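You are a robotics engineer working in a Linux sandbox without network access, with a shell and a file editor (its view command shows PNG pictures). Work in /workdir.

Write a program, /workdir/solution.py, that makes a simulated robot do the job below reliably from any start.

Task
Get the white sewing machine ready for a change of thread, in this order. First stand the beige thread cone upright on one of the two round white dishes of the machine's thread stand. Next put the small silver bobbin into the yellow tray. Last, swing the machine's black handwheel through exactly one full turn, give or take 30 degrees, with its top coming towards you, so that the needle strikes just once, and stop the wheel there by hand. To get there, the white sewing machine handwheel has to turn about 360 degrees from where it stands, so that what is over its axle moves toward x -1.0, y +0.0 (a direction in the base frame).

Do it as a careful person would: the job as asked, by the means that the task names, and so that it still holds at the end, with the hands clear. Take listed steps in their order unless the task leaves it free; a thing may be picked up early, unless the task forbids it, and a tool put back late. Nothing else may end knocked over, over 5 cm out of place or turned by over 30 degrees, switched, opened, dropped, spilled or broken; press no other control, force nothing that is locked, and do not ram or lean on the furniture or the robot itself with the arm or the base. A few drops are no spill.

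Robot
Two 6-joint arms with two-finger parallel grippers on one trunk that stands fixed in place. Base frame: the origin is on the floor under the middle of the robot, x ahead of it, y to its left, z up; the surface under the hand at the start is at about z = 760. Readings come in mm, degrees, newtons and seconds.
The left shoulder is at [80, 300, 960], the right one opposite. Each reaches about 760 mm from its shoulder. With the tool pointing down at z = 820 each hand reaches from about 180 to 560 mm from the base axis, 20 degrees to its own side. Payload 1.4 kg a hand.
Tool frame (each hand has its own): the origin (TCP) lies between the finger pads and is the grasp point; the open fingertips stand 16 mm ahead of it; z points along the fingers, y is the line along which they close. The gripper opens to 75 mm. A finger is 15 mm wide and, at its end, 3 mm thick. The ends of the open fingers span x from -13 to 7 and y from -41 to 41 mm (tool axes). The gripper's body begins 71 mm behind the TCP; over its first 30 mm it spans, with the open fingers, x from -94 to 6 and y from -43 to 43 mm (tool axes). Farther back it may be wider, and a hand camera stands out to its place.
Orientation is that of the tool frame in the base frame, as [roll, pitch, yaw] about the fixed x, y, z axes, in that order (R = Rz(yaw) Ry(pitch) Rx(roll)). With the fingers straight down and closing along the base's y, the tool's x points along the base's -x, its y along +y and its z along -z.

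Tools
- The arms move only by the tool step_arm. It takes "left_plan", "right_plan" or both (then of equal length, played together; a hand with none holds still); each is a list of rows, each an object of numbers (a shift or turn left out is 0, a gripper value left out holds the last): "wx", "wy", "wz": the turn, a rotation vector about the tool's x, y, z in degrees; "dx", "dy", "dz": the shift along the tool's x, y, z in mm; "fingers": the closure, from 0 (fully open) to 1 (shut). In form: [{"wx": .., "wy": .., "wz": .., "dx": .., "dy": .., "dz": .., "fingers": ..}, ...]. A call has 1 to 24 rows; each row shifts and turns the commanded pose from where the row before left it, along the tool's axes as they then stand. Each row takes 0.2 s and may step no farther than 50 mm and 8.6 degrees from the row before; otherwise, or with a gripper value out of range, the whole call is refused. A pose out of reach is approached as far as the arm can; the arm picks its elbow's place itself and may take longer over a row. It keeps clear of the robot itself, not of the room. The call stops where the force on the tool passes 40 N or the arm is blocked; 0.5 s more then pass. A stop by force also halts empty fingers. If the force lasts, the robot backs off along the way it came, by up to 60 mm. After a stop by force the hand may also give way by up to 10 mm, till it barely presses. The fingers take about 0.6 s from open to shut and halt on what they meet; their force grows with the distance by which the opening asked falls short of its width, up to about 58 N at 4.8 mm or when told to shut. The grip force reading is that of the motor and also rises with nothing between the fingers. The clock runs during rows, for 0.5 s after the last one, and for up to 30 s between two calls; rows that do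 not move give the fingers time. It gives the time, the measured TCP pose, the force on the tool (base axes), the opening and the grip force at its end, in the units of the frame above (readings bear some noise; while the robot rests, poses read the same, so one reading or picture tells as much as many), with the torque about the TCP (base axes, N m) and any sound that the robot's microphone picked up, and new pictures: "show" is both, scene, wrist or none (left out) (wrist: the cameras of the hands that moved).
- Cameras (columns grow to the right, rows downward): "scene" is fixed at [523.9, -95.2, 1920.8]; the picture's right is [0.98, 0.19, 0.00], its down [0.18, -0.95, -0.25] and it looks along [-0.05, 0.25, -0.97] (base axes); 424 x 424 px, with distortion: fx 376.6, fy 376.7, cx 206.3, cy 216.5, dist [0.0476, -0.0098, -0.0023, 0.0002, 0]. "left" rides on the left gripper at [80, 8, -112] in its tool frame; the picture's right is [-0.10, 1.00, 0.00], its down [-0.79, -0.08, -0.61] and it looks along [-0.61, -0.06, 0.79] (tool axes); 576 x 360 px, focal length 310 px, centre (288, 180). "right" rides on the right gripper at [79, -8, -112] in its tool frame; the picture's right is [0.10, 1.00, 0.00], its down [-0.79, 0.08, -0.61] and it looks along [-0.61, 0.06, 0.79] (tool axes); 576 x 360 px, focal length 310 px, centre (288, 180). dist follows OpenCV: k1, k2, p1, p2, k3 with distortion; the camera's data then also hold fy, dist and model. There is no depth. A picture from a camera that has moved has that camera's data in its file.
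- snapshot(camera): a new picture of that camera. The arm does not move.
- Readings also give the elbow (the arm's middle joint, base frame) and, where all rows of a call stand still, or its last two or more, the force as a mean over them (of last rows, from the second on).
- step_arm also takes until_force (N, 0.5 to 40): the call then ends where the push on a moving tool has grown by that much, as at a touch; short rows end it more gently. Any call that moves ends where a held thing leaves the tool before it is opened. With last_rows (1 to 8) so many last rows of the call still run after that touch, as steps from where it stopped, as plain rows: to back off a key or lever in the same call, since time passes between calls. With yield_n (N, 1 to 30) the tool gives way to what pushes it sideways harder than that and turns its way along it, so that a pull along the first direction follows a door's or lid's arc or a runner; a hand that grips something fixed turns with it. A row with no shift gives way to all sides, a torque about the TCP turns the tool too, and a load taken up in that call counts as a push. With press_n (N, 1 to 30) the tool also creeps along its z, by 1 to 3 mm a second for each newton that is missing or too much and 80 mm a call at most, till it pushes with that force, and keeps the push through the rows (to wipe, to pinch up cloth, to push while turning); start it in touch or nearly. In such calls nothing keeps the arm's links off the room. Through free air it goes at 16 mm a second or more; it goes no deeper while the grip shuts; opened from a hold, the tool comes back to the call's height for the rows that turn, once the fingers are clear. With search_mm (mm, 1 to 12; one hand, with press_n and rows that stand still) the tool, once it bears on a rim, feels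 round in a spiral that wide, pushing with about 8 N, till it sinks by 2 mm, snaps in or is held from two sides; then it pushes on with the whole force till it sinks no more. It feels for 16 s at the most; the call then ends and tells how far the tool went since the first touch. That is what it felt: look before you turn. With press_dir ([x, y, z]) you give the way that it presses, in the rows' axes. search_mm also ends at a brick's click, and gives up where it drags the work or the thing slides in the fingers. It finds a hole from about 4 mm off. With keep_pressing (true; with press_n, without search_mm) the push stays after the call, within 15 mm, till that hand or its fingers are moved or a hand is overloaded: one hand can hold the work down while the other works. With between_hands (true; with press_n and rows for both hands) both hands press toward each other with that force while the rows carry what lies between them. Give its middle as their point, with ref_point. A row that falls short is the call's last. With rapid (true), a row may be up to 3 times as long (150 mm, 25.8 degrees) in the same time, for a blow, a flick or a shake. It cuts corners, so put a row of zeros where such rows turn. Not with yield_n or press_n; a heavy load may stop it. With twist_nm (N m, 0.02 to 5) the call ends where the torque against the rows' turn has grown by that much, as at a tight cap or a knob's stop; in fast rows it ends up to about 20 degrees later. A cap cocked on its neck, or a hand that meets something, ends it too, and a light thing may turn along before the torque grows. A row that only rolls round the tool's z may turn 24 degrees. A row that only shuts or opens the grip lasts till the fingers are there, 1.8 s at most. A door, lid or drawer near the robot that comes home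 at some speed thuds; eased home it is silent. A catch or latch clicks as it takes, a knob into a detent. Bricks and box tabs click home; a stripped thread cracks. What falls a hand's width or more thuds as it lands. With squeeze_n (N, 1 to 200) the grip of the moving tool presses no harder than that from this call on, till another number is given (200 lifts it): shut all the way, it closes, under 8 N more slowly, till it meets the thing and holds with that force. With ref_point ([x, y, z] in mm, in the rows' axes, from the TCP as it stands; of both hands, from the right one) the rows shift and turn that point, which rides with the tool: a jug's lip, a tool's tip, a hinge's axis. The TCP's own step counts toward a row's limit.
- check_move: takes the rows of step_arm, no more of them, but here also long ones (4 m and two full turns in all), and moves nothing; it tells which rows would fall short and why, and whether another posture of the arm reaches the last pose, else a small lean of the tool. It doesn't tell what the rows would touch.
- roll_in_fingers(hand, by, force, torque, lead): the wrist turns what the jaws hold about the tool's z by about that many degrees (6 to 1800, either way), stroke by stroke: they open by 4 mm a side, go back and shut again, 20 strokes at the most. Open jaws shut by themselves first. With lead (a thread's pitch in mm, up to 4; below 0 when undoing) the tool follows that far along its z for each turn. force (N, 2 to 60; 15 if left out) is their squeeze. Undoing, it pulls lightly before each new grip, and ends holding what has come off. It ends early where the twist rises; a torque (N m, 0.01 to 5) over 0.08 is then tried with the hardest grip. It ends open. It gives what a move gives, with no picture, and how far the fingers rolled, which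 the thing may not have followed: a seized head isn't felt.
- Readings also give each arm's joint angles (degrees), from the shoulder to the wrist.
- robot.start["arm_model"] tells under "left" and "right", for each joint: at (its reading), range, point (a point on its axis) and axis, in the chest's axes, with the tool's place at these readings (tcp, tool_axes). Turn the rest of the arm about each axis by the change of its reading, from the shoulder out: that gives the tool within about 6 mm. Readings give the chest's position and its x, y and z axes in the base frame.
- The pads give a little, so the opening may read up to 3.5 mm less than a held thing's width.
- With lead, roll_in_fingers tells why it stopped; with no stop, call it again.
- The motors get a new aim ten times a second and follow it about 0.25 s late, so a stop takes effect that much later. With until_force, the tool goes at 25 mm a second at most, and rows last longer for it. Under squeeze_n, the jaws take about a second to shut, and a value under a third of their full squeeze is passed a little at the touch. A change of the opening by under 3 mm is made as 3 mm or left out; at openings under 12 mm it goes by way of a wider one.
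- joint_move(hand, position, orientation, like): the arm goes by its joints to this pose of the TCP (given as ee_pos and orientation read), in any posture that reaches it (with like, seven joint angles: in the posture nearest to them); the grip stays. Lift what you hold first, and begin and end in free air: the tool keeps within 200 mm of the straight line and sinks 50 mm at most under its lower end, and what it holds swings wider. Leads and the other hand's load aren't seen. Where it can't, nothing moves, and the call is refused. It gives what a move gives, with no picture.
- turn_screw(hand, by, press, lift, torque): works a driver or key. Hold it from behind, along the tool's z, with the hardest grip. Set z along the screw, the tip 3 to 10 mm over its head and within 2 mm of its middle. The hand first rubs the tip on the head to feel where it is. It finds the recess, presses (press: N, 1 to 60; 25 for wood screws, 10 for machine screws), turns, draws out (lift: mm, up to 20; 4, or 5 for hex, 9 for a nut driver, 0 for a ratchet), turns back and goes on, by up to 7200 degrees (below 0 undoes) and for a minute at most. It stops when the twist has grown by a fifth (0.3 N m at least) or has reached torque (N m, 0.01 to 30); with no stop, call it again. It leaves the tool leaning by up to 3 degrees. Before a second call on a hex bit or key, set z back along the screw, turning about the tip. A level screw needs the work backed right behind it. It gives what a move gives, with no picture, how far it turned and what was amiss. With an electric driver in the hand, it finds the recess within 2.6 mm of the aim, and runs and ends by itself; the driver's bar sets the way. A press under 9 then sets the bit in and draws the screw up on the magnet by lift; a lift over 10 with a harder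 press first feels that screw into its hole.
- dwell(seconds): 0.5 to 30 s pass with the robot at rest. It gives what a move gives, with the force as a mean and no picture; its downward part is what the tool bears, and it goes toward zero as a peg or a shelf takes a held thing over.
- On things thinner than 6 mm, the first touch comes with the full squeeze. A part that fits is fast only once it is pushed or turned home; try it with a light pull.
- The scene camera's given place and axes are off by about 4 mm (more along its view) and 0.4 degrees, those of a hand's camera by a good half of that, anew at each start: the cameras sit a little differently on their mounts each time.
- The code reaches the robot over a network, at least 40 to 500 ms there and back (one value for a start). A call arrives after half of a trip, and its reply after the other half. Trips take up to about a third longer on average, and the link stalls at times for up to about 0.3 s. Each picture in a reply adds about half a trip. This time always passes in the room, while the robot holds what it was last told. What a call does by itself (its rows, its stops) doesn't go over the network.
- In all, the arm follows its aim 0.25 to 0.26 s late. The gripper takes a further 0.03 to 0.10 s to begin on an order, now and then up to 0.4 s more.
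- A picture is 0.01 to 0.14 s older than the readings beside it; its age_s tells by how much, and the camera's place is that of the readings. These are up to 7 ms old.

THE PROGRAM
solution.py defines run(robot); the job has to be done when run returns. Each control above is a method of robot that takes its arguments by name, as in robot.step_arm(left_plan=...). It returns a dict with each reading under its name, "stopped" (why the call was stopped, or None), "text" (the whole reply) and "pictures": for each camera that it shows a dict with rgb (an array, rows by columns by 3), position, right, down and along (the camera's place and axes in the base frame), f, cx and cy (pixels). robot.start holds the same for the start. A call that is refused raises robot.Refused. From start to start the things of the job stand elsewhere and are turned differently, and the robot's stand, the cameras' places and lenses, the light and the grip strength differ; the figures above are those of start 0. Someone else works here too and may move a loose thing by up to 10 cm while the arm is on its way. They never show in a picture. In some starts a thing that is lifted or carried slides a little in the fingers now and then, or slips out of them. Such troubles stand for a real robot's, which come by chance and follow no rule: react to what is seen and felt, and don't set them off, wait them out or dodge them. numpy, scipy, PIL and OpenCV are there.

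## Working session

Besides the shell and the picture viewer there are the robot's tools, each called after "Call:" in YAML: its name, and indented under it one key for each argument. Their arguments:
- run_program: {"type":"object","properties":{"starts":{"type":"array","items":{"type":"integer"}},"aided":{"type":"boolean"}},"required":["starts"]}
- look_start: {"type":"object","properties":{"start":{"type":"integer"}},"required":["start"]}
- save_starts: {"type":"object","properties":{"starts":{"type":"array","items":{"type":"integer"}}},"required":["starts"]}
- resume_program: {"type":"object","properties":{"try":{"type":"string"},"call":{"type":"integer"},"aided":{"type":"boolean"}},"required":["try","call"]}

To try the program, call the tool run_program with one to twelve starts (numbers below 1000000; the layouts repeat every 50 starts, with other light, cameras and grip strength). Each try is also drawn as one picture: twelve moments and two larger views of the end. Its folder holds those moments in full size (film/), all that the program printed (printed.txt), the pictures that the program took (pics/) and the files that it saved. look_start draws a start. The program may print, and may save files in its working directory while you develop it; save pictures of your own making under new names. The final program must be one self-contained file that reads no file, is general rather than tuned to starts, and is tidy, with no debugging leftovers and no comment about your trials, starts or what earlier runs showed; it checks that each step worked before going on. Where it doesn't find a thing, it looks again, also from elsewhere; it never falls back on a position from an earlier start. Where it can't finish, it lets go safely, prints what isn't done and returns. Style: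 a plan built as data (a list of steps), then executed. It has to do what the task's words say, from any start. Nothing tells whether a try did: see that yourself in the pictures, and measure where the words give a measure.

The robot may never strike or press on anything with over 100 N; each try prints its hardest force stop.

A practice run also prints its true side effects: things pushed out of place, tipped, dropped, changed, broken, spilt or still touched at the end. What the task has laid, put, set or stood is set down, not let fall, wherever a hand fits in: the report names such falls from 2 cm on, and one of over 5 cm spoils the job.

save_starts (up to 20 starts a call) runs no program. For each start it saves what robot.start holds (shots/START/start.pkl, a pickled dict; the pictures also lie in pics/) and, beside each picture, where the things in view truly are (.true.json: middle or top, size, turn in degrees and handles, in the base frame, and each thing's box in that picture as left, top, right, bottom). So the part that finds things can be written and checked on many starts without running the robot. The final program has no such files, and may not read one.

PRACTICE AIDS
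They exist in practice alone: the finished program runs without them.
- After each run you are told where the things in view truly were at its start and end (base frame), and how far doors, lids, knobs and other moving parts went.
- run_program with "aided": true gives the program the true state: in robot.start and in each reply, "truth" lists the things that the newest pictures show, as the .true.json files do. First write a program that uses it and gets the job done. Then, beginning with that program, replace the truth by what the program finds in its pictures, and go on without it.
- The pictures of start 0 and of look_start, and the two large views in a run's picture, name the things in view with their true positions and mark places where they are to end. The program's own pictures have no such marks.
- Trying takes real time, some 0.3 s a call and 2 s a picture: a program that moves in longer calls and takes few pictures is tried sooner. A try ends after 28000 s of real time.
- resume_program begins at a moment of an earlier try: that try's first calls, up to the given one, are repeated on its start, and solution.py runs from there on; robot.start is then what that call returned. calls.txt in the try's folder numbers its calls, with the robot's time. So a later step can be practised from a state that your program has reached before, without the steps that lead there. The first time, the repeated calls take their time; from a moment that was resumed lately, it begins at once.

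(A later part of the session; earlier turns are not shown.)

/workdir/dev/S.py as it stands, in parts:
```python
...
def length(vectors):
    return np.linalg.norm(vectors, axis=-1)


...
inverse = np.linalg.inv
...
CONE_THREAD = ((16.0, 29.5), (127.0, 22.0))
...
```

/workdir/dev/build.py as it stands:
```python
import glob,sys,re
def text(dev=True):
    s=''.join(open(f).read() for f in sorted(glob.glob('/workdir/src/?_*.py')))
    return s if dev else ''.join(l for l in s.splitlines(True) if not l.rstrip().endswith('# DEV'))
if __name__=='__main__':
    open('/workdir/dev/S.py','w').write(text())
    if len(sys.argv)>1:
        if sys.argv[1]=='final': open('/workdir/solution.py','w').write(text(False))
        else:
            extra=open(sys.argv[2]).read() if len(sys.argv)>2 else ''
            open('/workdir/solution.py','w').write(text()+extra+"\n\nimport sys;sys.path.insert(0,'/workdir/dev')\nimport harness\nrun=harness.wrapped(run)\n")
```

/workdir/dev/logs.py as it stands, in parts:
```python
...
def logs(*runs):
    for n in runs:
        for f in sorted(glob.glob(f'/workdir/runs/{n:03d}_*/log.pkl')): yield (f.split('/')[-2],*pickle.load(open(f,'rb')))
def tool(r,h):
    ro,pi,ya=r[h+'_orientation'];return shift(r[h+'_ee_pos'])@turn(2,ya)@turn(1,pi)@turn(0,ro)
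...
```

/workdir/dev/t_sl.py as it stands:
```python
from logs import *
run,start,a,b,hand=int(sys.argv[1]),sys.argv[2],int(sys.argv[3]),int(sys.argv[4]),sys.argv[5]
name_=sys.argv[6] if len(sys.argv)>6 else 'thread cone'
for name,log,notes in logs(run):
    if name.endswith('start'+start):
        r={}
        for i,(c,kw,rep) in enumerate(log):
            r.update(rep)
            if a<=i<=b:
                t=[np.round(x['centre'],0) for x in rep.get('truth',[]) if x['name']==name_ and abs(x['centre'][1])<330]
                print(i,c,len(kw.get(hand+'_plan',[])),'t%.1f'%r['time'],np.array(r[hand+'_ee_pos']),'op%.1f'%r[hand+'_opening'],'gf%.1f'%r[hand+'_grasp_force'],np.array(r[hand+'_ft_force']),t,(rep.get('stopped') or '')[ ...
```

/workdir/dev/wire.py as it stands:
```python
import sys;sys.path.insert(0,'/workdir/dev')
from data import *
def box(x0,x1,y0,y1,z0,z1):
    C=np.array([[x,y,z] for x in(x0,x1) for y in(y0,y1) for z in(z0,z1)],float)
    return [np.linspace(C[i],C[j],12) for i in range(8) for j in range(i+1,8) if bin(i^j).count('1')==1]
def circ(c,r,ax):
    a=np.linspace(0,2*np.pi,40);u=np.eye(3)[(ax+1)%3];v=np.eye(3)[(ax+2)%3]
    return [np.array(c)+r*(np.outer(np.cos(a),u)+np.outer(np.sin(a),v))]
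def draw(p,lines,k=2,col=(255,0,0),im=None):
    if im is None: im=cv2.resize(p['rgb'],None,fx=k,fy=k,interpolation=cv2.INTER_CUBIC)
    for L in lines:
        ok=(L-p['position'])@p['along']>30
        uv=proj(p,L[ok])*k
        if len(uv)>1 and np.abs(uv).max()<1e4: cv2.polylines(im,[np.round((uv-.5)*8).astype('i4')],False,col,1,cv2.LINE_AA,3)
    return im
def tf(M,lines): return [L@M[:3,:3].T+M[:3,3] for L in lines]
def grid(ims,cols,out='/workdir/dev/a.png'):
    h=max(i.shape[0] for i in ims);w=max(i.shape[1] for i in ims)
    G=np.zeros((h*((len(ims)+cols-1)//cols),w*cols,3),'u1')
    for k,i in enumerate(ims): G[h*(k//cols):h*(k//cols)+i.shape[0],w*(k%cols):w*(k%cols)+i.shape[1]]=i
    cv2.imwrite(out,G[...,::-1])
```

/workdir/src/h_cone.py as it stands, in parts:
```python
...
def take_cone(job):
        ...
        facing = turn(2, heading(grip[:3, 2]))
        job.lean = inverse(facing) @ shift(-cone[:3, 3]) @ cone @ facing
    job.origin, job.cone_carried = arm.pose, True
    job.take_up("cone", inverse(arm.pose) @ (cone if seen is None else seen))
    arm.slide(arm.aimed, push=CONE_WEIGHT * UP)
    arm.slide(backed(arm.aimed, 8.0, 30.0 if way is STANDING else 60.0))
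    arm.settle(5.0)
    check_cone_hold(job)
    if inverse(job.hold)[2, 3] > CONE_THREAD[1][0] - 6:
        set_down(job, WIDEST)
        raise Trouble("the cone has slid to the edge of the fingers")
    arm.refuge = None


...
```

```bash
cd /workdir; grep -l "left the tool" runs/*/printed.txt | tr '\n' ' '; echo; cd dev; cat t_dist.py; python t_dist.py 23 24 26 28 29 30 31 2>&1 | cut -c1-220
```

```text
runs/021_start8/printed.txt runs/026_start42/printed.txt runs/027_start34/printed.txt runs/027_start35/printed.txt runs/028_start4/printed.txt runs/029_start2/printed.txt runs/030_start2/printed.txt runs/031_start37/printed.txt 
from logs import *
# disturbances: things that move while no hand holds them, and held things that shift in the tool frame
for name,log,notes in logs(*map(int,sys.argv[1:])):
    r={};last={};out=[]
    for i,(c,kw,rep) in enumerate(log):
        r.update(rep)
        for x in rep.get('truth',[]) or []:
            n=x['name']
            if n=='thread cone':
                if abs(max(x['size'])-147)>3 and x['tilt']<5 or length(apply(inverse(notes[0][2]['M']),[x['centre']])[0][:2]-(0,50))>480: continue
            elif n not in('bobbin','finished tray'): continue
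            p=np.array(x.get('centre') or x.get('top'),float)
            rel={h:apply(inverse(tool(r,h)),[p])[0] for h in HANDS};op={h:r[h+'_opening'] for h in HANDS}
            if n in last:
                j,q,relq,opq=last[n];d=length(p-q)
                held=[h for h in HANDS if length(relq[h])<70 and 10<opq[h]<(52 if n!='bobbin' else 30) and n!='finished tray']
                if held:
                    e=rel[held[0]]-relq[held[0]]
                    if length(e)>9 and op[held[0]]<opq[held[0]]+5: out.append('%s SLID %d-%d %s'%(n,j,i,show(e)))
                elif d>12: out.append('%s MOVED %d-%d %s'%(n,j,i,show(p-q)))
            last[n]=(i,p,rel,op)
    print(name,'; '.join(out)[:400])
023_start11 
023_start12 bobbin SLID 61-62 [-1.82 -8.8 -1.65]
023_start13 
023_start14 thread cone SLID 22-23 [9.2 4.9 -4.4]; bobbin SLID 55-56 [-5.3 -7.4 4.2]
023_start15 
023_start31 
023_start49 thread cone MOVED 0-0 [-204.0 155.0 -51.0]; thread cone MOVED 0-1 [204.0 -155.0 51.0]; thread cone MOVED 1-1 [-204.0 155.0 -51.0]; thread cone MOVED 1-2 [204.0 -155.0 51.0]; thread cone MOVED 2-2 [-204.0 155.
023_start8 bobbin MOVED 40-41 [-5.0 68.0 0.00]
024_start16 thread cone SLID 22-23 [8.0 -4.1 -1.16]; bobbin SLID 52-53 [1.68 -10.2 1.44]
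024_start17 thread cone SLID 25-26 [28.5 1.70 6.8]; bobbin SLID 56-57 [-11.4 -13.4 7.1]
024_start18 
024_start19 
024_start21 
024_start22 thread cone SLID 25-26 [59.8 -5.3 -6.6]; thread cone SLID 32-33 [17.0 -0.50 0.10]; bobbin SLID 60-61 [1.15 -28.1 -0.87]
024_start23 
024_start24 
024_start25 
024_start26 
026_start22 thread cone SLID 28-29 [6.9 -5.9 -1.28]; thread cone MOVED 29-30 [18.0 -2.0 -7.0]; thread cone MOVED 31-32 [2.0 0.00 -15.0]; thread cone MOVED 34-35 [13.0 -1.00 -23.0]; thread cone SLID 35-36 [11.3 -0.56 2.2]
026_start27 
026_start28 thread cone SLID 24-25 [-4.8 2.9 -7.2]
026_start29 bobbin MOVED 43-44 [17.0 -47.0 0.00]; bobbin MOVED 44-45 [8.0 -22.0 0.00]; bobbin SLID 72-73 [-0.10 -11.3 4.0]
026_start30 bobbin SLID 64-65 [17.1 1.15 -4.5]
026_start32 
026_start38 bobbin SLID 80-81 [-11.3 -2.9 5.5]
026_start41 
026_start42 thread cone SLID 25-26 [36.8 1.11 10.0]; thread cone MOVED 30-31 [-6.0 -21.0 -1.00]
028_start1 thread cone MOVED 25-26 [-11.0 2.0 -5.0]
028_start2 
028_start4 thread cone MOVED 27-28 [-12.0 10.0 -6.0]; bobbin SLID 91-92 [1.82 -1.15 30.6]; bobbin SLID 118-119 [11.2 -8.8 31.3]
028_start5 thread cone MOVED 27-28 [-8.0 13.0 -6.0]; bobbin SLID 144-145 [-3.0 -9.1 1.09]
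029_start2 thread cone SLID 22-23 [45.9 -4.4 14.4]
030_start2 thread cone SLID 54-55 [15.2 -3.8 65.0]
030_start6 
030_start7 thread cone MOVED 27-28 [-25.0 9.0 -9.0]
030_start9 
031_start1 thread cone SLID 105-106 [-3.3 -13.1 -6.0]; thread cone SLID 106-107 [5.2 3.0 -9.3]
031_start10 
031_start37 thread cone SLID 71-72 [-26.0 -7.8 51.0]; thread cone SLID 98-99 [-13.0 1.79 52.4]; thread cone SLID 128-129 [21.2 10.8 50.4]; thread cone SLID 155-156 [-7.0 -1.56 32.4]
```

```bash
cd /workdir/dev; python t_sl.py 31 37 66 73 right | cut -c1-200; python t_sl.py 31 37 150 159 right | cut -c1-200; python t_sl.py 28 4 88 94 left bobbin | cut -c1-200; python t_sl.py 28 4 116 121 left bobbin | cut -c1-200
```

```text
66 step_arm 1 t107.2 [ 506.3 -105.9  798. ] op74.7 gf0.1 [-5.3 -4.   2.4] [array([ 516., -109.,  807.])]  
67 step_arm 1 t107.9 [ 507.  -105.1  798.3] op74.7 gf0.1 [-6.2 -3.9  0.7] [array([ 516., -109.,  807.])]  
68 step_arm 1 t108.7 [ 508.9 -103.2  798.1] op74.7 gf0.1 [-7.9 -4.1  2.5] [array([ 516., -109.,  807.])]  
69 step_arm 1 t110.3 [ 510.  -100.8  797. ] op45.9 gf50.6 [-6.3 -3.2  1.2] [array([ 517., -108.,  807.])]  
70 snapshot 0 t110.3 [ 510.  -100.8  797. ] op45.9 gf50.6 [-6.3 -3.2  1.2] [array([ 517., -108.,  807.])]  
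71 step_arm 2 t111.5 [511.4 -99.8 798.2] op45.9 gf49.9 [ 1.   0.4 -0.9] [array([ 518., -107.,  808.])]  
72 step_arm 9 t115.0 [507.2 -97.7 851.8] op0.0 gf43.6 [-0.3 -1.3  0.7] [array([508., -87., 807.])] stopped in row 9 (right hand): the held  
73 step_arm 1 t115.8 [507.3 -97.9 852. ] op0.0 gf43.2 [ 0.  -0.3  0. ] [array([508., -87., 807.])]  
150 step_arm 1 t242.1 [ 391.  -136.6  798. ] op74.4 gf0.0 [-0.6 -1.   1.6] [array([ 397., -142.,  807.])]  
151 step_arm 1 t242.9 [ 390.8 -135.7  798.3] op74.4 gf0.6 [-2.8 -3.2  1.1] [array([ 397., -142.,  807.])]  
152 step_arm 1 t243.7 [ 390.3 -134.6  798.4] op74.4 gf0.4 [ 0.9 -0.8  0.3] [array([ 397., -142.,  807.])]  
153 step_arm 1 t245.2 [ 390.2 -131.5  797.9] op45.9 gf50.3 [ 0.  -1.5  1.1] [array([ 397., -142.,  807.])]  
154 snapshot 0 t245.2 [ 390.2 -131.5  797.9] op45.9 gf50.3 [ 0.  -1.5  1.1] [array([ 397., -142.,  807.])]  
155 step_arm 2 t246.4 [ 390.4 -131.2  798.1] op45.9 gf49.5 [-1.6 -0.8 -2.4] [array([ 397., -142.,  807.])]  
156 step_arm 9 t248.8 [ 381.4 -126.5  851. ] op40.7 gf46.8 [-0.7 -1.7 -4.7] [array([ 388., -133.,  827.])]  
157 step_arm 2 t249.8 [ 382.8 -128.1  856. ] op40.7 gf47.2 [ 0.4  0.1 -4.9] [array([ 389., -133.,  832.])]  
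158 snapshot 0 t249.8 [ 382.8 -128.1  856. ] op40.7 gf47.2 [ 0.4  0.1 -4.9] [array([ 389., -133.,  832.])]  
159 step_arm 24 t257.2 [ 528.1 -175.  1003.9] op40.7 gf46.4 [ 5.6  2.7 -1.1] [array([ 537., -176.,  984.])]  
88 step_arm 1 t156.8 [412.4 -32.9 796.1] op55.9 gf0.1 [0.4 0.4 4.6] [array([414., -47., 785.])]  
89 step_arm 3 t158.2 [412.4 -33.1 796.6] op56.0 gf0.0 [-0.3 -0.4  0.4] [array([414., -47., 785.])]  
90 snapshot 0 t158.2 [412.4 -33.1 796.6] op56.0 gf0.0 [-0.3 -0.4  0.4] [array([414., -47., 785.])]  
91 step_arm 1 t161.3 [412.4 -33.1 796.7] op24.6 gf18.1 [ 1.7 -1.4 -0.4] [array([414., -47., 786.])]  
92 step_arm 6 t163.8 [404.1 -24.7 826.5] op0.0 gf31.8 [0.1 0.5 0.2] [array([407., -41., 785.])] stopped in row 6 (left hand): the held t 
93 step_arm 1 t164.8 [404.  -24.7 826.5] op0.0 gf32.0 [ 0.6 -0.5 -0.4] [array([407., -41., 785.])]  
94 dwell 0 t167.0 [404.  -24.7 826.5] op0.0 gf32.2 [-0.5  0.2  0. ] [array([407., -41., 785.])]  
116 step_arm 3 t209.9 [405.3 -26.  796.7] op56.4 gf0.0 [ 1.5 -1.9 -0.6] [array([407., -41., 785.])]  
117 snapshot 0 t209.9 [405.3 -26.  796.7] op56.4 gf0.0 [ 1.5 -1.9 -0.6] [array([407., -41., 785.])]  
118 step_arm 1 t213.0 [405.4 -25.8 796.7] op25.1 gf17.9 [-0.7 -0.2 -0.1] [array([407., -41., 786.])]  
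119 step_arm 6 t215.9 [399.3 -18.8 828.5] op0.0 gf19.2 [-0.8 -0.4  0.2] [array([390., -35., 785.])] stopped in row 6 (left hand): the held t 
120 step_arm 1 t216.8 [399.3 -18.6 828.3] op0.0 gf19.2 [ 2.1 -2.9  0. ] [array([390., -35., 785.])]  
121 dwell 0 t219.0 [399.2 -18.5 828.3] op0.0 gf18.7 [ 2.1 -1.7  1.3] [array([390., -35., 785.])]  
```

```bash
cd /workdir/dev; python - <<'E'
from logs import *
o=[]
for name,log,notes in logs(23,24,26,28,30,31):
    r={};seen=0
    first=[(i,k) for j,(i,t,k) in enumerate(notes) if t=='cone held' and notes[j-1][1]=='cone gripped' and k['seen'] is not None]
    for i,k in first:
        r={}
        for x in log[:i+1]: r.update(x[2])
        p=(inverse(k['seen'])@tool(r,k['hand']))[:3,3];o.append((round(length(p[:2])),round(p[2])))
print(sorted(o))
E
```

```text
[(0, 105), (1, 102), (1, 105), (1, 105), (1, 106), (1, 107), (2, 82), (2, 83), (2, 85), (2, 104), (2, 104), (2, 105), (2, 105), (2, 105), (2, 106), (2, 107), (2, 107), (2, 107), (2, 107), (2, 107), (2, 109), (3, 105), (3, 105), (3, 106), (3, 106), (3, 107), (3, 107), (3, 108), (3, 108), (3, 108), (3, 109), (3, 109), (4, 103), (4, 105), (4, 105), (4, 105), (4, 106), (4, 107), (4, 108), (4, 108), (4, 146), (5, 84), (5, 84), (5, 107), (5, 108), (6, 96), (6, 108), (9, 112), (27, 83)]
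```

```bash
cd /workdir; python - <<'E'
def sub(f,a,b,n=1):
    s=open(f).read();assert s.count(a)==n,(f,a,s.count(a));open(f,'w').write(s.replace(a,b))
sub('src/h_cone.py','''    if inverse(job.hold)[2, 3] > CONE_THREAD[1][0] - 6:
''','''    pinch = inverse(job.hold)[:3, 3]
    if length(pinch[:2]) > 16 or pinch[2] > CONE_THREAD[1][0] - 6:
''')
E
python dev/build.py dev
```

```text
(no output)
```

Call:
run_program:
  starts: [200,203,206,239,240,241,243,245]
  aided: true

```text
start 200: the program ran to its end; ended at 231 s after 137 calls; force stops 0; side effects: none; picture: runs/032_start200/film.png
truly, at the start (base frame, mm): thread cone middle [620.0, 99.0, 853.0], turned -20.0 degrees; white sewing machine thread stand top [765.0, 180.0, 966.0], turned -90.0 degrees; bobbin middle [325.0, 120.0, 785.0], turned 125.0 degrees; finished tray top [356.0, 254.0, 783.0], turned 63.0 degrees; white sewing machine handwheel middle [535.0, 351.0, 1005.0], turned to -0.0 degrees (shut 0.0, open 360.0); parts tray middle [356.0, 254.0, 789.0], turned 63.0 degrees; notepad middle [420.0, -340.0, 764.0], turned 100.0 degrees; white sewing machine stitch dial middle [465.0, 435.0, 930.0], turned to 90.0 degrees (shut 0.0, open 180.0); white sewing machine reverse lever middle [457.0, 448.0, 855.0], turned to 0.0 degrees (shut 0.0, open 30.0); oil can middle [500.0, -200.0, 853.0], turned 130.0 degrees; thread cone middle [380.0, -70.0, 845.0], turned 177.0 degrees; seam tape roll middle [550.0, -80.0, 766.0], turned 90.0 degrees; thread cone middle [680.0, -220.0, 833.0], turned -179.0 degrees; thread cone middle [700.0, -100.0, 833.0], turned 27.0 degrees; cardboard core middle [560.0, -580.0, 660.0], turned 90.0 degrees; cardboard core middle [500.0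, -620.0, 630.0], turned 90.0 degrees
truly, at the end (base frame, mm): thread cone middle [784.0, 262.0, 1039.0], turned 0.0 degrees; white sewing machine thread stand top [765.0, 180.0, 966.0], turned -90.0 degrees; bobbin middle [353.0, 253.0, 789.0], turned 177.0 degrees; finished tray top [356.0, 254.0, 783.0], turned 63.0 degrees; white sewing machine handwheel middle [535.0, 351.0, 1005.0], turned to 354.5 degrees (shut 0.0, open 360.0); white sewing machine stitch dial middle [465.0, 435.0, 930.0], turned to 90.0 degrees (shut 0.0, open 180.0); white sewing machine reverse lever middle [457.0, 448.0, 855.0], turned to 0.0 degrees (shut 0.0, open 30.0); notepad middle [420.0, -340.0, 764.0], turned 100.0 degrees; parts tray middle [356.0, 254.0, 789.0], turned 63.0 degrees; oil can middle [500.0, -200.0, 853.0], turned 130.0 degrees; thread cone middle [380.0, -70.0, 845.0], turned 177.0 degrees
truly, parts that move: white sewing machine handwheel turns from 0 (shut) to 360 (open) degrees: -0 at the start, -0 to 354.5 on the way, 354.5 at the end; white sewing machine stitch dial turns from 0 (shut) to 180 (open) degrees: 90 at the start, 90 to 90 on the way, 90 at the end; white sewing machine reverse lever turns from 0 (shut) to 30 (open) degrees: 0 at the start, 0 to 0 on the way, 0 at the end
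Done.

start 203: the program ran to its end; ended at 250 s after 133 calls; force stops 0; side effects: none; picture: runs/032_start203/film.png
truly, at the start (base frame, mm): thread cone middle [559.0, 17.0, 853.0], turned 39.0 degrees; white sewing machine thread stand top [765.0, 80.0, 966.0], turned -90.0 degrees; bobbin middle [373.0, 164.0, 785.0], turned -171.0 degrees; finished tray top [325.0, 267.0, 783.0], turned 90.0 degrees; white sewing machine handwheel middle [535.0, 251.0, 1005.0], turned to -0.0 degrees (shut 0.0, open 360.0); parts tray middle [325.0, 267.0, 789.0], turned 90.0 degrees; oil can middle [500.0, -300.0, 853.0], turned 130.0 degrees; thread cone middle [380.0, -170.0, 845.0], turned 177.0 degrees; white sewing machine reverse lever middle [457.0, 348.0, 855.0], turned to 0.0 degrees (shut 0.0, open 30.0); white sewing machine stitch dial middle [465.0, 335.0, 930.0], turned to 90.0 degrees (shut 0.0, open 180.0); notepad middle [420.0, -440.0, 764.0], turned 100.0 degrees; seam tape roll middle [550.0, -180.0, 766.0], turned 90.0 degrees; white sewing machine table power switch middle [275.0, 170.0, 685.0], turned to 0.0 degrees (shut 0.0, open 90.0); thread cone middle [680.0, -320.0, 833.0], turned -179.0 degrees; thread cone middle [700.0, -200.0, 833.0], turned 27.0 degrees; white sewing machine bobbin cover middle [535.0, 553.0, 799.0], slid to 0.0 (shut 0.0, open 70.0)
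truly, at the end (base frame, mm): thread cone middle [777.0, 163.0, 1039.0], turned 69.0 degrees; white sewing machine thread stand top [765.0, 80.0, 966.0], turned -90.0 degrees; bobbin middle [322.0, 267.0, 789.0], turned -113.0 degrees; finished tray top [325.0, 267.0, 783.0], turned 90.0 degrees; white sewing machine handwheel middle [535.0, 251.0, 1005.0], turned to 355.1 degrees (shut 0.0, open 360.0); white sewing machine stitch dial middle [465.0, 335.0, 930.0], turned to 90.0 degrees (shut 0.0, open 180.0); thread cone middle [380.0, -170.0, 845.0], turned 177.0 degrees; white sewing machine reverse lever middle [457.0, 348.0, 855.0], turned to 0.0 degrees (shut 0.0, open 30.0); parts tray middle [325.0, 267.0, 789.0], turned 90.0 degrees; oil can middle [500.0, -300.0, 853.0], turned 130.0 degrees; notepad middle [420.0, -440.0, 764.0], turned 100.0 degrees; white sewing machine foot lifter middle [496.0, 715.0, 912.0], turned to -0.0 degrees (shut 0.0, open 60.0); seam tape roll middle [550.0, -180.0, 766.0], turned 90.0 degrees; white sewing machine table power switch middle [275.0, 170.0, 685.0], turned to 0.0 degrees (shut 0.0, open 90.0)
truly, parts that move: white sewing machine handwheel turns from 0 (shut) to 360 (open) degrees: -0 at the start, -0 to 355.1 on the way, 355.1 at the end; white sewing machine reverse lever turns from 0 (shut) to 30 (open) degrees: 0 at the start, 0 to 0 on the way, 0 at the end; white sewing machine stitch dial turns from 0 (shut) to 180 (open) degrees: 90 at the start, 90 to 90 on the way, 90 at the end; white sewing machine table power switch turns from 0 (shut) to 90 (open) degrees: 0 at the start, 0 to 0 on the way, 0 at the end; white sewing machine bobbin cover slides from 0 (shut) to 70 (open) mm: 0 at the start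, 0 to 0 on the way, 0 at the end; white sewing machine foot lifter turns from 0 (shut) to 60 (open) degrees: -0 at the start, -0 to -0 on the way, -0 at the end
Done.

start 206: the program ran to its end; ended at 254 s after 148 calls; force stops 0; side effects: none; picture: runs/032_start206/film.png
truly, at the start (base frame, mm): thread cone middle [498.0, -106.0, 853.0], turned -73.0 degrees; white sewing machine thread stand top [765.0, -220.0, 966.0], turned -90.0 degrees; bobbin middle [353.0, -250.0, 785.0], turned 6.0 degrees; finished tray top [335.0, 92.0, 783.0], turned -80.0 degrees; white sewing machine handwheel middle [535.0, -49.0, 1005.0], turned to -0.0 degrees (shut 0.0, open 360.0); thread cone middle [380.0, -470.0, 845.0], turned 177.0 degrees; parts tray middle [335.0, 92.0, 789.0], turned -80.0 degrees; white sewing machine bobbin cover middle [535.0, 253.0, 799.0], slid to 0.0 (shut 0.0, open 70.0); seam tape roll middle [550.0, -480.0, 766.0], turned 90.0 degrees; white sewing machine reverse lever middle [457.0, 48.0, 855.0], turned to 0.0 degrees (shut 0.0, open 30.0); oil can middle [500.0, -600.0, 853.0], turned 130.0 degrees; white sewing machine stitch dial middle [465.0, 35.0, 930.0], turned to 90.0 degrees (shut 0.0, open 180.0); thread cone middle [700.0, -500.0, 833.0], turned 27.0 degrees; cross screwdriver middle [720.0, -415.0, 772.0], turned -180.0 degrees; thread cone middle [680.0, -620.0, 833.0], turned -179.0 degrees
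truly, at the end (base frame, mm): thread cone middle [764.0, -299.0, 1039.0], turned -102.0 degrees; white sewing machine thread stand top [765.0, -220.0, 966.0], turned -90.0 degrees; bobbin middle [339.0, 100.0, 789.0], turned 113.0 degrees; finished tray top [335.0, 92.0, 783.0], turned -80.0 degrees; white sewing machine handwheel middle [535.0, -49.0, 1005.0], turned to 361.8 degrees (shut 0.0, open 360.0); thread cone middle [380.0, -470.0, 845.0], turned 177.0 degrees; parts tray middle [335.0, 92.0, 789.0], turned -80.0 degrees; white sewing machine bobbin cover middle [535.0, 253.0, 799.0], slid to 0.0 (shut 0.0, open 70.0); white sewing machine stitch dial middle [465.0, 35.0, 930.0], turned to 90.0 degrees (shut 0.0, open 180.0); white sewing machine reverse lever middle [457.0, 48.0, 855.0], turned to 0.0 degrees (shut 0.0, open 30.0); oil can middle [500.0, -600.0, 853.0], turned 130.0 degrees; seam tape roll middle [550.0, -480.0, 766.0], turned 90.0 degrees
truly, parts that move: white sewing machine handwheel turns from 0 (shut) to 360 (open) degrees: -0 at the start, -0 to 361.8 on the way, 361.8 at the end; white sewing machine bobbin cover slides from 0 (shut) to 70 (open) mm: 0 at the start, 0 to 0 on the way, 0 at the end; white sewing machine reverse lever turns from 0 (shut) to 30 (open) degrees: 0 at the start, 0 to 0 on the way, 0 at the end; white sewing machine stitch dial turns from 0 (shut) to 180 (open) degrees: 90 at the start, 90 to 90 on the way, 90 at the end; white sewing machine foot lifter turns from 0 (shut) to 60 (open) degrees: -0 at the start, -0 to -0 on the way, -0 at the end; white sewing machine presser foot slides from 0 (shut) to 18 (open) mm: -0 at the start, -0 to -0 on the way, -0 at the end
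pick up the bobbin: the bobbin is not where it seemed to be
Done.

start 239: the program ran to its end; ended at 242 s after 135 calls; force stops 0; side effects: none; picture: runs/032_start239/film.png
truly, at the start (base frame, mm): thread cone middle [513.0, -148.0, 853.0], turned 135.0 degrees; white sewing machine thread stand top [715.0, -70.0, 966.0], turned -90.0 degrees; bobbin middle [242.0, -76.0, 785.0], turned -83.0 degrees; finished tray top [276.0, 174.0, 783.0], turned 84.0 degrees; white sewing machine handwheel middle [485.0, 101.0, 1005.0], turned to -0.0 degrees (shut 0.0, open 360.0); thread cone middle [330.0, -320.0, 845.0], turned 177.0 degrees; oil can middle [450.0, -450.0, 853.0], turned 130.0 degrees; seam tape roll middle [500.0, -330.0, 766.0], turned 90.0 degrees; white sewing machine bobbin cover middle [485.0, 403.0, 799.0], slid to 0.0 (shut 0.0, open 70.0); white sewing machine reverse lever middle [407.0, 198.0, 855.0], turned to 0.0 degrees (shut 0.0, open 30.0); parts tray middle [276.0, 174.0, 789.0], turned 84.0 degrees; white sewing machine stitch dial middle [415.0, 185.0, 930.0], turned to 90.0 degrees (shut 0.0, open 180.0); white sewing machine foot lifter middle [446.0, 565.0, 912.0], turned to -0.0 degrees (shut 0.0, open 60.0); thread cone middle [650.0, -350.0, 833.0], turned 27.0 degrees; thread cone middle [630.0, -470.0, 833.0], turned -179.0 degrees; cross screwdriver middle [670.0, -265.0, 772.0], turned -180.0 degrees
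truly, at the end (base frame, mm): thread cone middle [715.0, -157.0, 1039.0], turned 165.0 degrees; white sewing machine thread stand top [715.0, -70.0, 966.0], turned -90.0 degrees; bobbin middle [279.0, 181.0, 789.0], turned -106.0 degrees; finished tray top [280.0, 180.0, 783.0], turned 84.0 degrees; white sewing machine handwheel middle [485.0, 101.0, 1005.0], turned to 356.6 degrees (shut 0.0, open 360.0); thread cone middle [330.0, -320.0, 845.0], turned 177.0 degrees; oil can middle [450.0, -450.0, 853.0], turned 130.0 degrees; white sewing machine foot lifter middle [446.0, 565.0, 912.0], turned to -0.0 degrees (shut 0.0, open 60.0); seam tape roll middle [500.0, -330.0, 766.0], turned 90.0 degrees; notepad middle [370.0, -590.0, 764.0], turned 100.0 degrees; white sewing machine stitch dial middle [415.0, 185.0, 930.0], turned to 90.0 degrees (shut 0.0, open 180.0); parts tray middle [280.0, 180.0, 789.0], turned 84.0 degrees; white sewing machine reverse lever middle [407.0, 198.0, 855.0], turned to 0.0 degrees (shut 0.0, open 30.0); thread cone middle [650.0, -350.0, 833.0], turned 27.0 degrees; thread cone middle [630.0, -470.0, 833.0], turned -179.0 degrees
truly, parts that move: white sewing machine handwheel turns from 0 (shut) to 360 (open) degrees: -0 at the start, -0 to 356.6 on the way, 356.6 at the end; white sewing machine bobbin cover slides from 0 (shut) to 70 (open) mm: 0 at the start, 0 to 0 on the way, 0 at the end; white sewing machine reverse lever turns from 0 (shut) to 30 (open) degrees: 0 at the start, 0 to 0 on the way, 0 at the end; white sewing machine stitch dial turns from 0 (shut) to 180 (open) degrees: 90 at the start, 90 to 90 on the way, 90 at the end; white sewing machine foot lifter turns from 0 (shut) to 60 (open) degrees: -0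 at the start, -0 to -0 on the way, -0 at the end; white sewing machine table power switch turns from 0 (shut) to 90 (open) degrees: 0 at the start, 0 to 0 on the way, 0 at the end
Done.

start 240: the program ran to its end; ended at 185 s after 131 calls; force stops 0; side effects: none; picture: runs/032_start240/film.png
truly, at the start (base frame, mm): thread cone middle [492.0, -194.0, 853.0], turned 97.0 degrees; white sewing machine thread stand top [765.0, -220.0, 966.0], turned -90.0 degrees; bobbin middle [366.0, -245.0, 785.0], turned 103.0 degrees; finished tray top [336.0, 5.0, 783.0], turned -84.0 degrees; white sewing machine handwheel middle [535.0, -49.0, 1005.0], turned to -0.0 degrees (shut 0.0, open 360.0); thread cone middle [380.0, -470.0, 845.0], turned 177.0 degrees; white sewing machine foot lifter middle [496.0, 415.0, 912.0], turned to -0.0 degrees (shut 0.0, open 60.0); white sewing machine bobbin cover middle [535.0, 253.0, 799.0], slid to 0.0 (shut 0.0, open 70.0); seam tape roll middle [550.0, -480.0, 766.0], turned 90.0 degrees; white sewing machine table power switch middle [275.0, -130.0, 685.0], turned to 0.0 degrees (shut 0.0, open 90.0); white sewing machine reverse lever middle [457.0, 48.0, 855.0], turned to 0.0 degrees (shut 0.0, open 30.0); oil can middle [500.0, -600.0, 853.0], turned 130.0 degrees; white sewing machine stitch dial middle [465.0, 35.0, 930.0], turned to 90.0 degrees (shut 0.0, open 180.0); parts tray middle [336.0, 5.0, 789.0], turned -84.0 degrees; thread cone middle [700.0, -500.0, 833.0], turned 27.0 degrees; cross screwdriver middle [720.0, -415.0, 772.0], turned -180.0 degrees
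truly, at the end (base frame, mm): thread cone middle [766.0, -306.0, 1039.0], turned 116.0 degrees; white sewing machine thread stand top [765.0, -220.0, 966.0], turned -90.0 degrees; bobbin middle [337.0, 11.0, 789.0], turned 114.0 degrees; finished tray top [334.0, 10.0, 783.0], turned -85.0 degrees; white sewing machine handwheel middle [535.0, -49.0, 1005.0], turned to 357.0 degrees (shut 0.0, open 360.0); thread cone middle [380.0, -470.0, 845.0], turned 177.0 degrees; white sewing machine foot lifter middle [496.0, 415.0, 912.0], turned to -0.0 degrees (shut 0.0, open 60.0); oil can middle [500.0, -600.0, 853.0], turned 130.0 degrees; white sewing machine table power switch middle [275.0, -130.0, 685.0], turned to 0.0 degrees (shut 0.0, open 90.0); white sewing machine bobbin cover middle [535.0, 253.0, 799.0], slid to 0.0 (shut 0.0, open 70.0); seam tape roll middle [550.0, -480.0, 766.0], turned 90.0 degrees; parts tray middle [334.0, 10.0, 789.0], turned -85.0 degrees; white sewing machine stitch dial middle [465.0, 35.0, 930.0], turned to 90.0 degrees (shut 0.0, open 180.0)
truly, parts that move: white sewing machine handwheel turns from 0 (shut) to 360 (open) degrees: -0 at the start, -0 to 357 on the way, 357 at the end; white sewing machine foot lifter turns from 0 (shut) to 60 (open) degrees: -0 at the start, -0 to -0 on the way, -0 at the end; white sewing machine bobbin cover slides from 0 (shut) to 70 (open) mm: 0 at the start, 0 to 0 on the way, 0 at the end; white sewing machine table power switch turns from 0 (shut) to 90 (open) degrees: 0 at the start, 0 to 0 on the way, 0 at the end; white sewing machine reverse lever turns from 0 (shut) to 30 (open) degrees: 0 at the start, 0 to 0 on the way, 0 at the end; white sewing machine stitch dial turns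 from 0 (shut) to 180 (open) degrees: 90 at the start, 90 to 90 on the way, 90 at the end; white sewing machine presser foot slides from 0 (shut) to 18 (open) mm: -0 at the start, -0 to -0 on the way, -0 at the end
Done.

start 241: the program ran to its end; ended at 288 s after 159 calls; force stops 0; side effects: none; picture: runs/032_start241/film.png
truly, at the start (base frame, mm): thread cone middle [552.0, 174.0, 853.0], turned -117.0 degrees; white sewing machine thread stand top [765.0, 80.0, 966.0], turned -90.0 degrees; bobbin middle [326.0, 7.0, 785.0], turned 143.0 degrees; finished tray top [377.0, 186.0, 783.0], turned 12.0 degrees; white sewing machine handwheel middle [535.0, 251.0, 1005.0], turned to -0.0 degrees (shut 0.0, open 360.0); oil can middle [500.0, -300.0, 853.0], turned 130.0 degrees; thread cone middle [380.0, -170.0, 845.0], turned 177.0 degrees; white sewing machine reverse lever middle [457.0, 348.0, 855.0], turned to 0.0 degrees (shut 0.0, open 30.0); white sewing machine stitch dial middle [465.0, 335.0, 930.0], turned to 90.0 degrees (shut 0.0, open 180.0); parts tray middle [377.0, 186.0, 789.0], turned 12.0 degrees; notepad middle [420.0, -440.0, 764.0], turned 100.0 degrees; seam tape roll middle [550.0, -180.0, 766.0], turned 90.0 degrees; white sewing machine table power switch middle [275.0, 170.0, 685.0], turned to 0.0 degrees (shut 0.0, open 90.0); thread cone middle [680.0, -320.0, 833.0], turned -179.0 degrees; thread cone middle [700.0, -200.0, 833.0], turned 27.0 degrees; white sewing machine bobbin cover middle [535.0, 553.0, 799.0], slid to 0.0 (shut 0.0, open 70.0)
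truly, at the end (base frame, mm): thread cone middle [773.0, 161.0, 1039.0], turned -153.0 degrees; white sewing machine thread stand top [765.0, 80.0, 966.0], turned -90.0 degrees; bobbin middle [368.0, 190.0, 789.0], turned 127.0 degrees; finished tray top [371.0, 183.0, 783.0], turned 12.0 degrees; white sewing machine handwheel middle [535.0, 251.0, 1005.0], turned to 360.4 degrees (shut 0.0, open 360.0); thread cone middle [380.0, -170.0, 845.0], turned 177.0 degrees; oil can middle [500.0, -300.0, 853.0], turned 130.0 degrees; notepad middle [420.0, -440.0, 764.0], turned 100.0 degrees; white sewing machine stitch dial middle [465.0, 335.0, 930.0], turned to 90.0 degrees (shut 0.0, open 180.0); white sewing machine reverse lever middle [457.0, 348.0, 855.0], turned to 0.0 degrees (shut 0.0, open 30.0); seam tape roll middle [550.0, -180.0, 766.0], turned 90.0 degrees; white sewing machine foot lifter middle [496.0, 715.0, 912.0], turned to -0.0 degrees (shut 0.0, open 60.0); parts tray middle [371.0, 183.0, 789.0], turned 12.0 degrees; white sewing machine bobbin cover middle [535.0, 553.0, 799.0], slid to 0.0 (shut 0.0, open 70.0)
truly, parts that move: white sewing machine handwheel turns from 0 (shut) to 360 (open) degrees: -0 at the start, -0 to 360.4 on the way, 360.4 at the end; white sewing machine reverse lever turns from 0 (shut) to 30 (open) degrees: 0 at the start, 0 to 0 on the way, 0 at the end; white sewing machine stitch dial turns from 0 (shut) to 180 (open) degrees: 90 at the start, 90 to 90 on the way, 90 at the end; white sewing machine table power switch turns from 0 (shut) to 90 (open) degrees: 0 at the start, 0 to 0 on the way, 0 at the end; white sewing machine bobbin cover slides from 0 (shut) to 70 (open) mm: 0 at the start, 0 to 0 on the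 way, 0 at the end; white sewing machine foot lifter turns from 0 (shut) to 60 (open) degrees: -0 at the start, -0 to -0 on the way, -0 at the end; white sewing machine presser foot slides from 0 (shut) to 18 (open) mm: -0 at the start, -0 to -0 on the way, -0 at the end
turn the handwheel once: stopped in row 7 (right hand): the arm was blocked (hand on something outside); the commanded pose is now the measured one
Done.

start 243: the program ran to its end; ended at 198 s after 133 calls; force stops 0; side effects: none; picture: runs/032_start243/film.png
truly, at the start (base frame, mm): thread cone middle [525.0, -123.0, 853.0], turned 176.0 degrees; white sewing machine thread stand top [765.0, -120.0, 966.0], turned -90.0 degrees; bobbin middle [393.0, -113.0, 785.0], turned 161.0 degrees; finished tray top [318.0, 96.0, 783.0], turned 101.0 degrees; white sewing machine handwheel middle [535.0, 51.0, 1005.0], turned to -0.0 degrees (shut 0.0, open 360.0); seam tape roll middle [550.0, -380.0, 766.0], turned 90.0 degrees; thread cone middle [380.0, -370.0, 845.0], turned 177.0 degrees; oil can middle [500.0, -500.0, 853.0], turned 130.0 degrees; white sewing machine reverse lever middle [457.0, 148.0, 855.0], turned to 0.0 degrees (shut 0.0, open 30.0); parts tray middle [318.0, 96.0, 789.0], turned 101.0 degrees; white sewing machine stitch dial middle [465.0, 135.0, 930.0], turned to 90.0 degrees (shut 0.0, open 180.0); thread cone middle [700.0, -400.0, 833.0], turned 27.0 degrees; white sewing machine bobbin cover middle [535.0, 353.0, 799.0], slid to 0.0 (shut 0.0, open 70.0); cross screwdriver middle [720.0, -315.0, 772.0], turned -180.0 degrees; white sewing machine foot lifter middle [496.0, 515.0, 912.0], turned to -0.0 degrees (shut 0.0, open 60.0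); thread cone middle [680.0, -520.0, 833.0], turned -179.0 degrees
truly, at the end (base frame, mm): thread cone middle [757.0, -208.0, 1039.0], turned -144.0 degrees; white sewing machine thread stand top [765.0, -120.0, 966.0], turned -90.0 degrees; bobbin middle [317.0, 102.0, 789.0], turned 150.0 degrees; finished tray top [318.0, 96.0, 783.0], turned 101.0 degrees; white sewing machine handwheel middle [535.0, 51.0, 1005.0], turned to 360.8 degrees (shut 0.0, open 360.0); thread cone middle [380.0, -370.0, 845.0], turned 177.0 degrees; oil can middle [500.0, -500.0, 853.0], turned 130.0 degrees; white sewing machine foot lifter middle [496.0, 515.0, 912.0], turned to -0.0 degrees (shut 0.0, open 60.0); seam tape roll middle [550.0, -380.0, 766.0], turned 90.0 degrees; notepad middle [420.0, -640.0, 764.0], turned 100.0 degrees; white sewing machine bobbin cover middle [535.0, 353.0, 799.0], slid to 0.0 (shut 0.0, open 70.0)
truly, parts that move: white sewing machine handwheel turns from 0 (shut) to 360 (open) degrees: -0 at the start, -0 to 360.8 on the way, 360.8 at the end; white sewing machine reverse lever turns from 0 (shut) to 30 (open) degrees: 0 at the start, 0 to 0 on the way, 0 at the end; white sewing machine stitch dial turns from 0 (shut) to 180 (open) degrees: 90 at the start, 90 to 90 on the way, 90 at the end; white sewing machine bobbin cover slides from 0 (shut) to 70 (open) mm: 0 at the start, 0 to 0 on the way, 0 at the end; white sewing machine foot lifter turns from 0 (shut) to 60 (open) degrees: -0 at the start, -0 to -0 on the way, -0 at the end; white sewing machine table power switch turns from 0 (shut) to 90 (open) degrees: 0 at the start, 0 to 0 on the way, 0 at the end; white sewing machine presser foot slides from 0 (shut) to 18 (open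) mm: -0 at the start, -0 to -0 on the way, -0 at the end
Done.

start 245: the program ran to its end; ended at 196 s after 128 calls; force stops 0; side effects: none; picture: runs/032_start245/film.png
truly, at the start (base frame, mm): thread cone middle [721.0, -180.0, 853.0], turned -177.0 degrees; white sewing machine thread stand top [739.0, -343.0, 966.0], turned -135.0 degrees; bobbin middle [494.0, -43.0, 785.0], turned 41.0 degrees; finished tray top [653.0, 175.0, 783.0], turned 64.0 degrees; white sewing machine handwheel middle [697.0, -60.0, 1005.0], turned to -0.0 degrees (shut 0.0, open 360.0); thread cone middle [290.0, -247.0, 845.0], turned 132.0 degrees; seam tape roll middle [403.0, -375.0, 766.0], turned 45.0 degrees; oil can middle [283.0, -425.0, 853.0], turned 85.0 degrees; thread cone middle [495.0, -495.0, 833.0], turned -18.0 degrees; cross screwdriver middle [569.0, -449.0, 772.0], turned 135.0 degrees; thread cone middle [396.0, -566.0, 833.0], turned 136.0 degrees; parts tray middle [653.0, 175.0, 789.0], turned 64.0 degrees; white sewing machine table power switch middle [456.0, 67.0, 685.0], turned to 0.0 degrees (shut 0.0, open 90.0); notepad middle [127.0, -467.0, 764.0], turned 55.0 degrees; thread cone middle [615.0, -615.0, 845.0], turned 172.0 degrees; white sewing machine reverse lever middle [711.0, 64.0, 855.0], turned to 0.0 degrees (shut 0.0, open 30.0)
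truly, at the end (base frame, mm): thread cone middle [689.0, -405.0, 1039.0], turned 163.0 degrees; white sewing machine thread stand top [739.0, -343.0, 966.0], turned -135.0 degrees; bobbin middle [662.0, 176.0, 789.0], turned 50.0 degrees; finished tray top [654.0, 176.0, 783.0], turned 64.0 degrees; white sewing machine handwheel middle [697.0, -60.0, 1005.0], turned to 367.1 degrees (shut 0.0, open 360.0); thread cone middle [290.0, -247.0, 845.0], turned 132.0 degrees; oil can middle [283.0, -425.0, 853.0], turned 85.0 degrees; seam tape roll middle [403.0, -375.0, 766.0], turned 45.0 degrees; notepad middle [127.0, -467.0, 764.0], turned 55.0 degrees; thread cone middle [396.0, -566.0, 833.0], turned 136.0 degrees; thread cone middle [495.0, -495.0, 833.0], turned -18.0 degrees; cross screwdriver middle [569.0, -449.0, 772.0], turned 135.0 degrees; tape measure middle [290.0, -700.0, 793.0], turned 75.0 degrees
truly, parts that move: white sewing machine handwheel turns from 0 (shut) to 360 (open) degrees: -0 at the start, -0 to 367.1 on the way, 367.1 at the end; white sewing machine table power switch turns from 0 (shut) to 90 (open) degrees: 0 at the start, 0 to 0 on the way, 0 at the end; white sewing machine reverse lever turns from 0 (shut) to 30 (open) degrees: 0 at the start, 0 to 0 on the way, 0 at the end; white sewing machine stitch dial turns from 0 (shut) to 180 (open) degrees: 90 at the start, 90 to 90 on the way, 90 at the end; white sewing machine foot lifter turns from 0 (shut) to 60 (open) degrees: -0 at the start, -0 to -0 on the way, -0 at the end; white sewing machine bobbin cover slides from 0 (shut) to 70 (open) mm: 0 at the start, 0 to 0 on the way, 0 at the end; white sewing machine presser foot slides from 0 (shut) to 18 (open) mm: -0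 at the start, -0 to -0 on the way, -0 at the end
Done.
```

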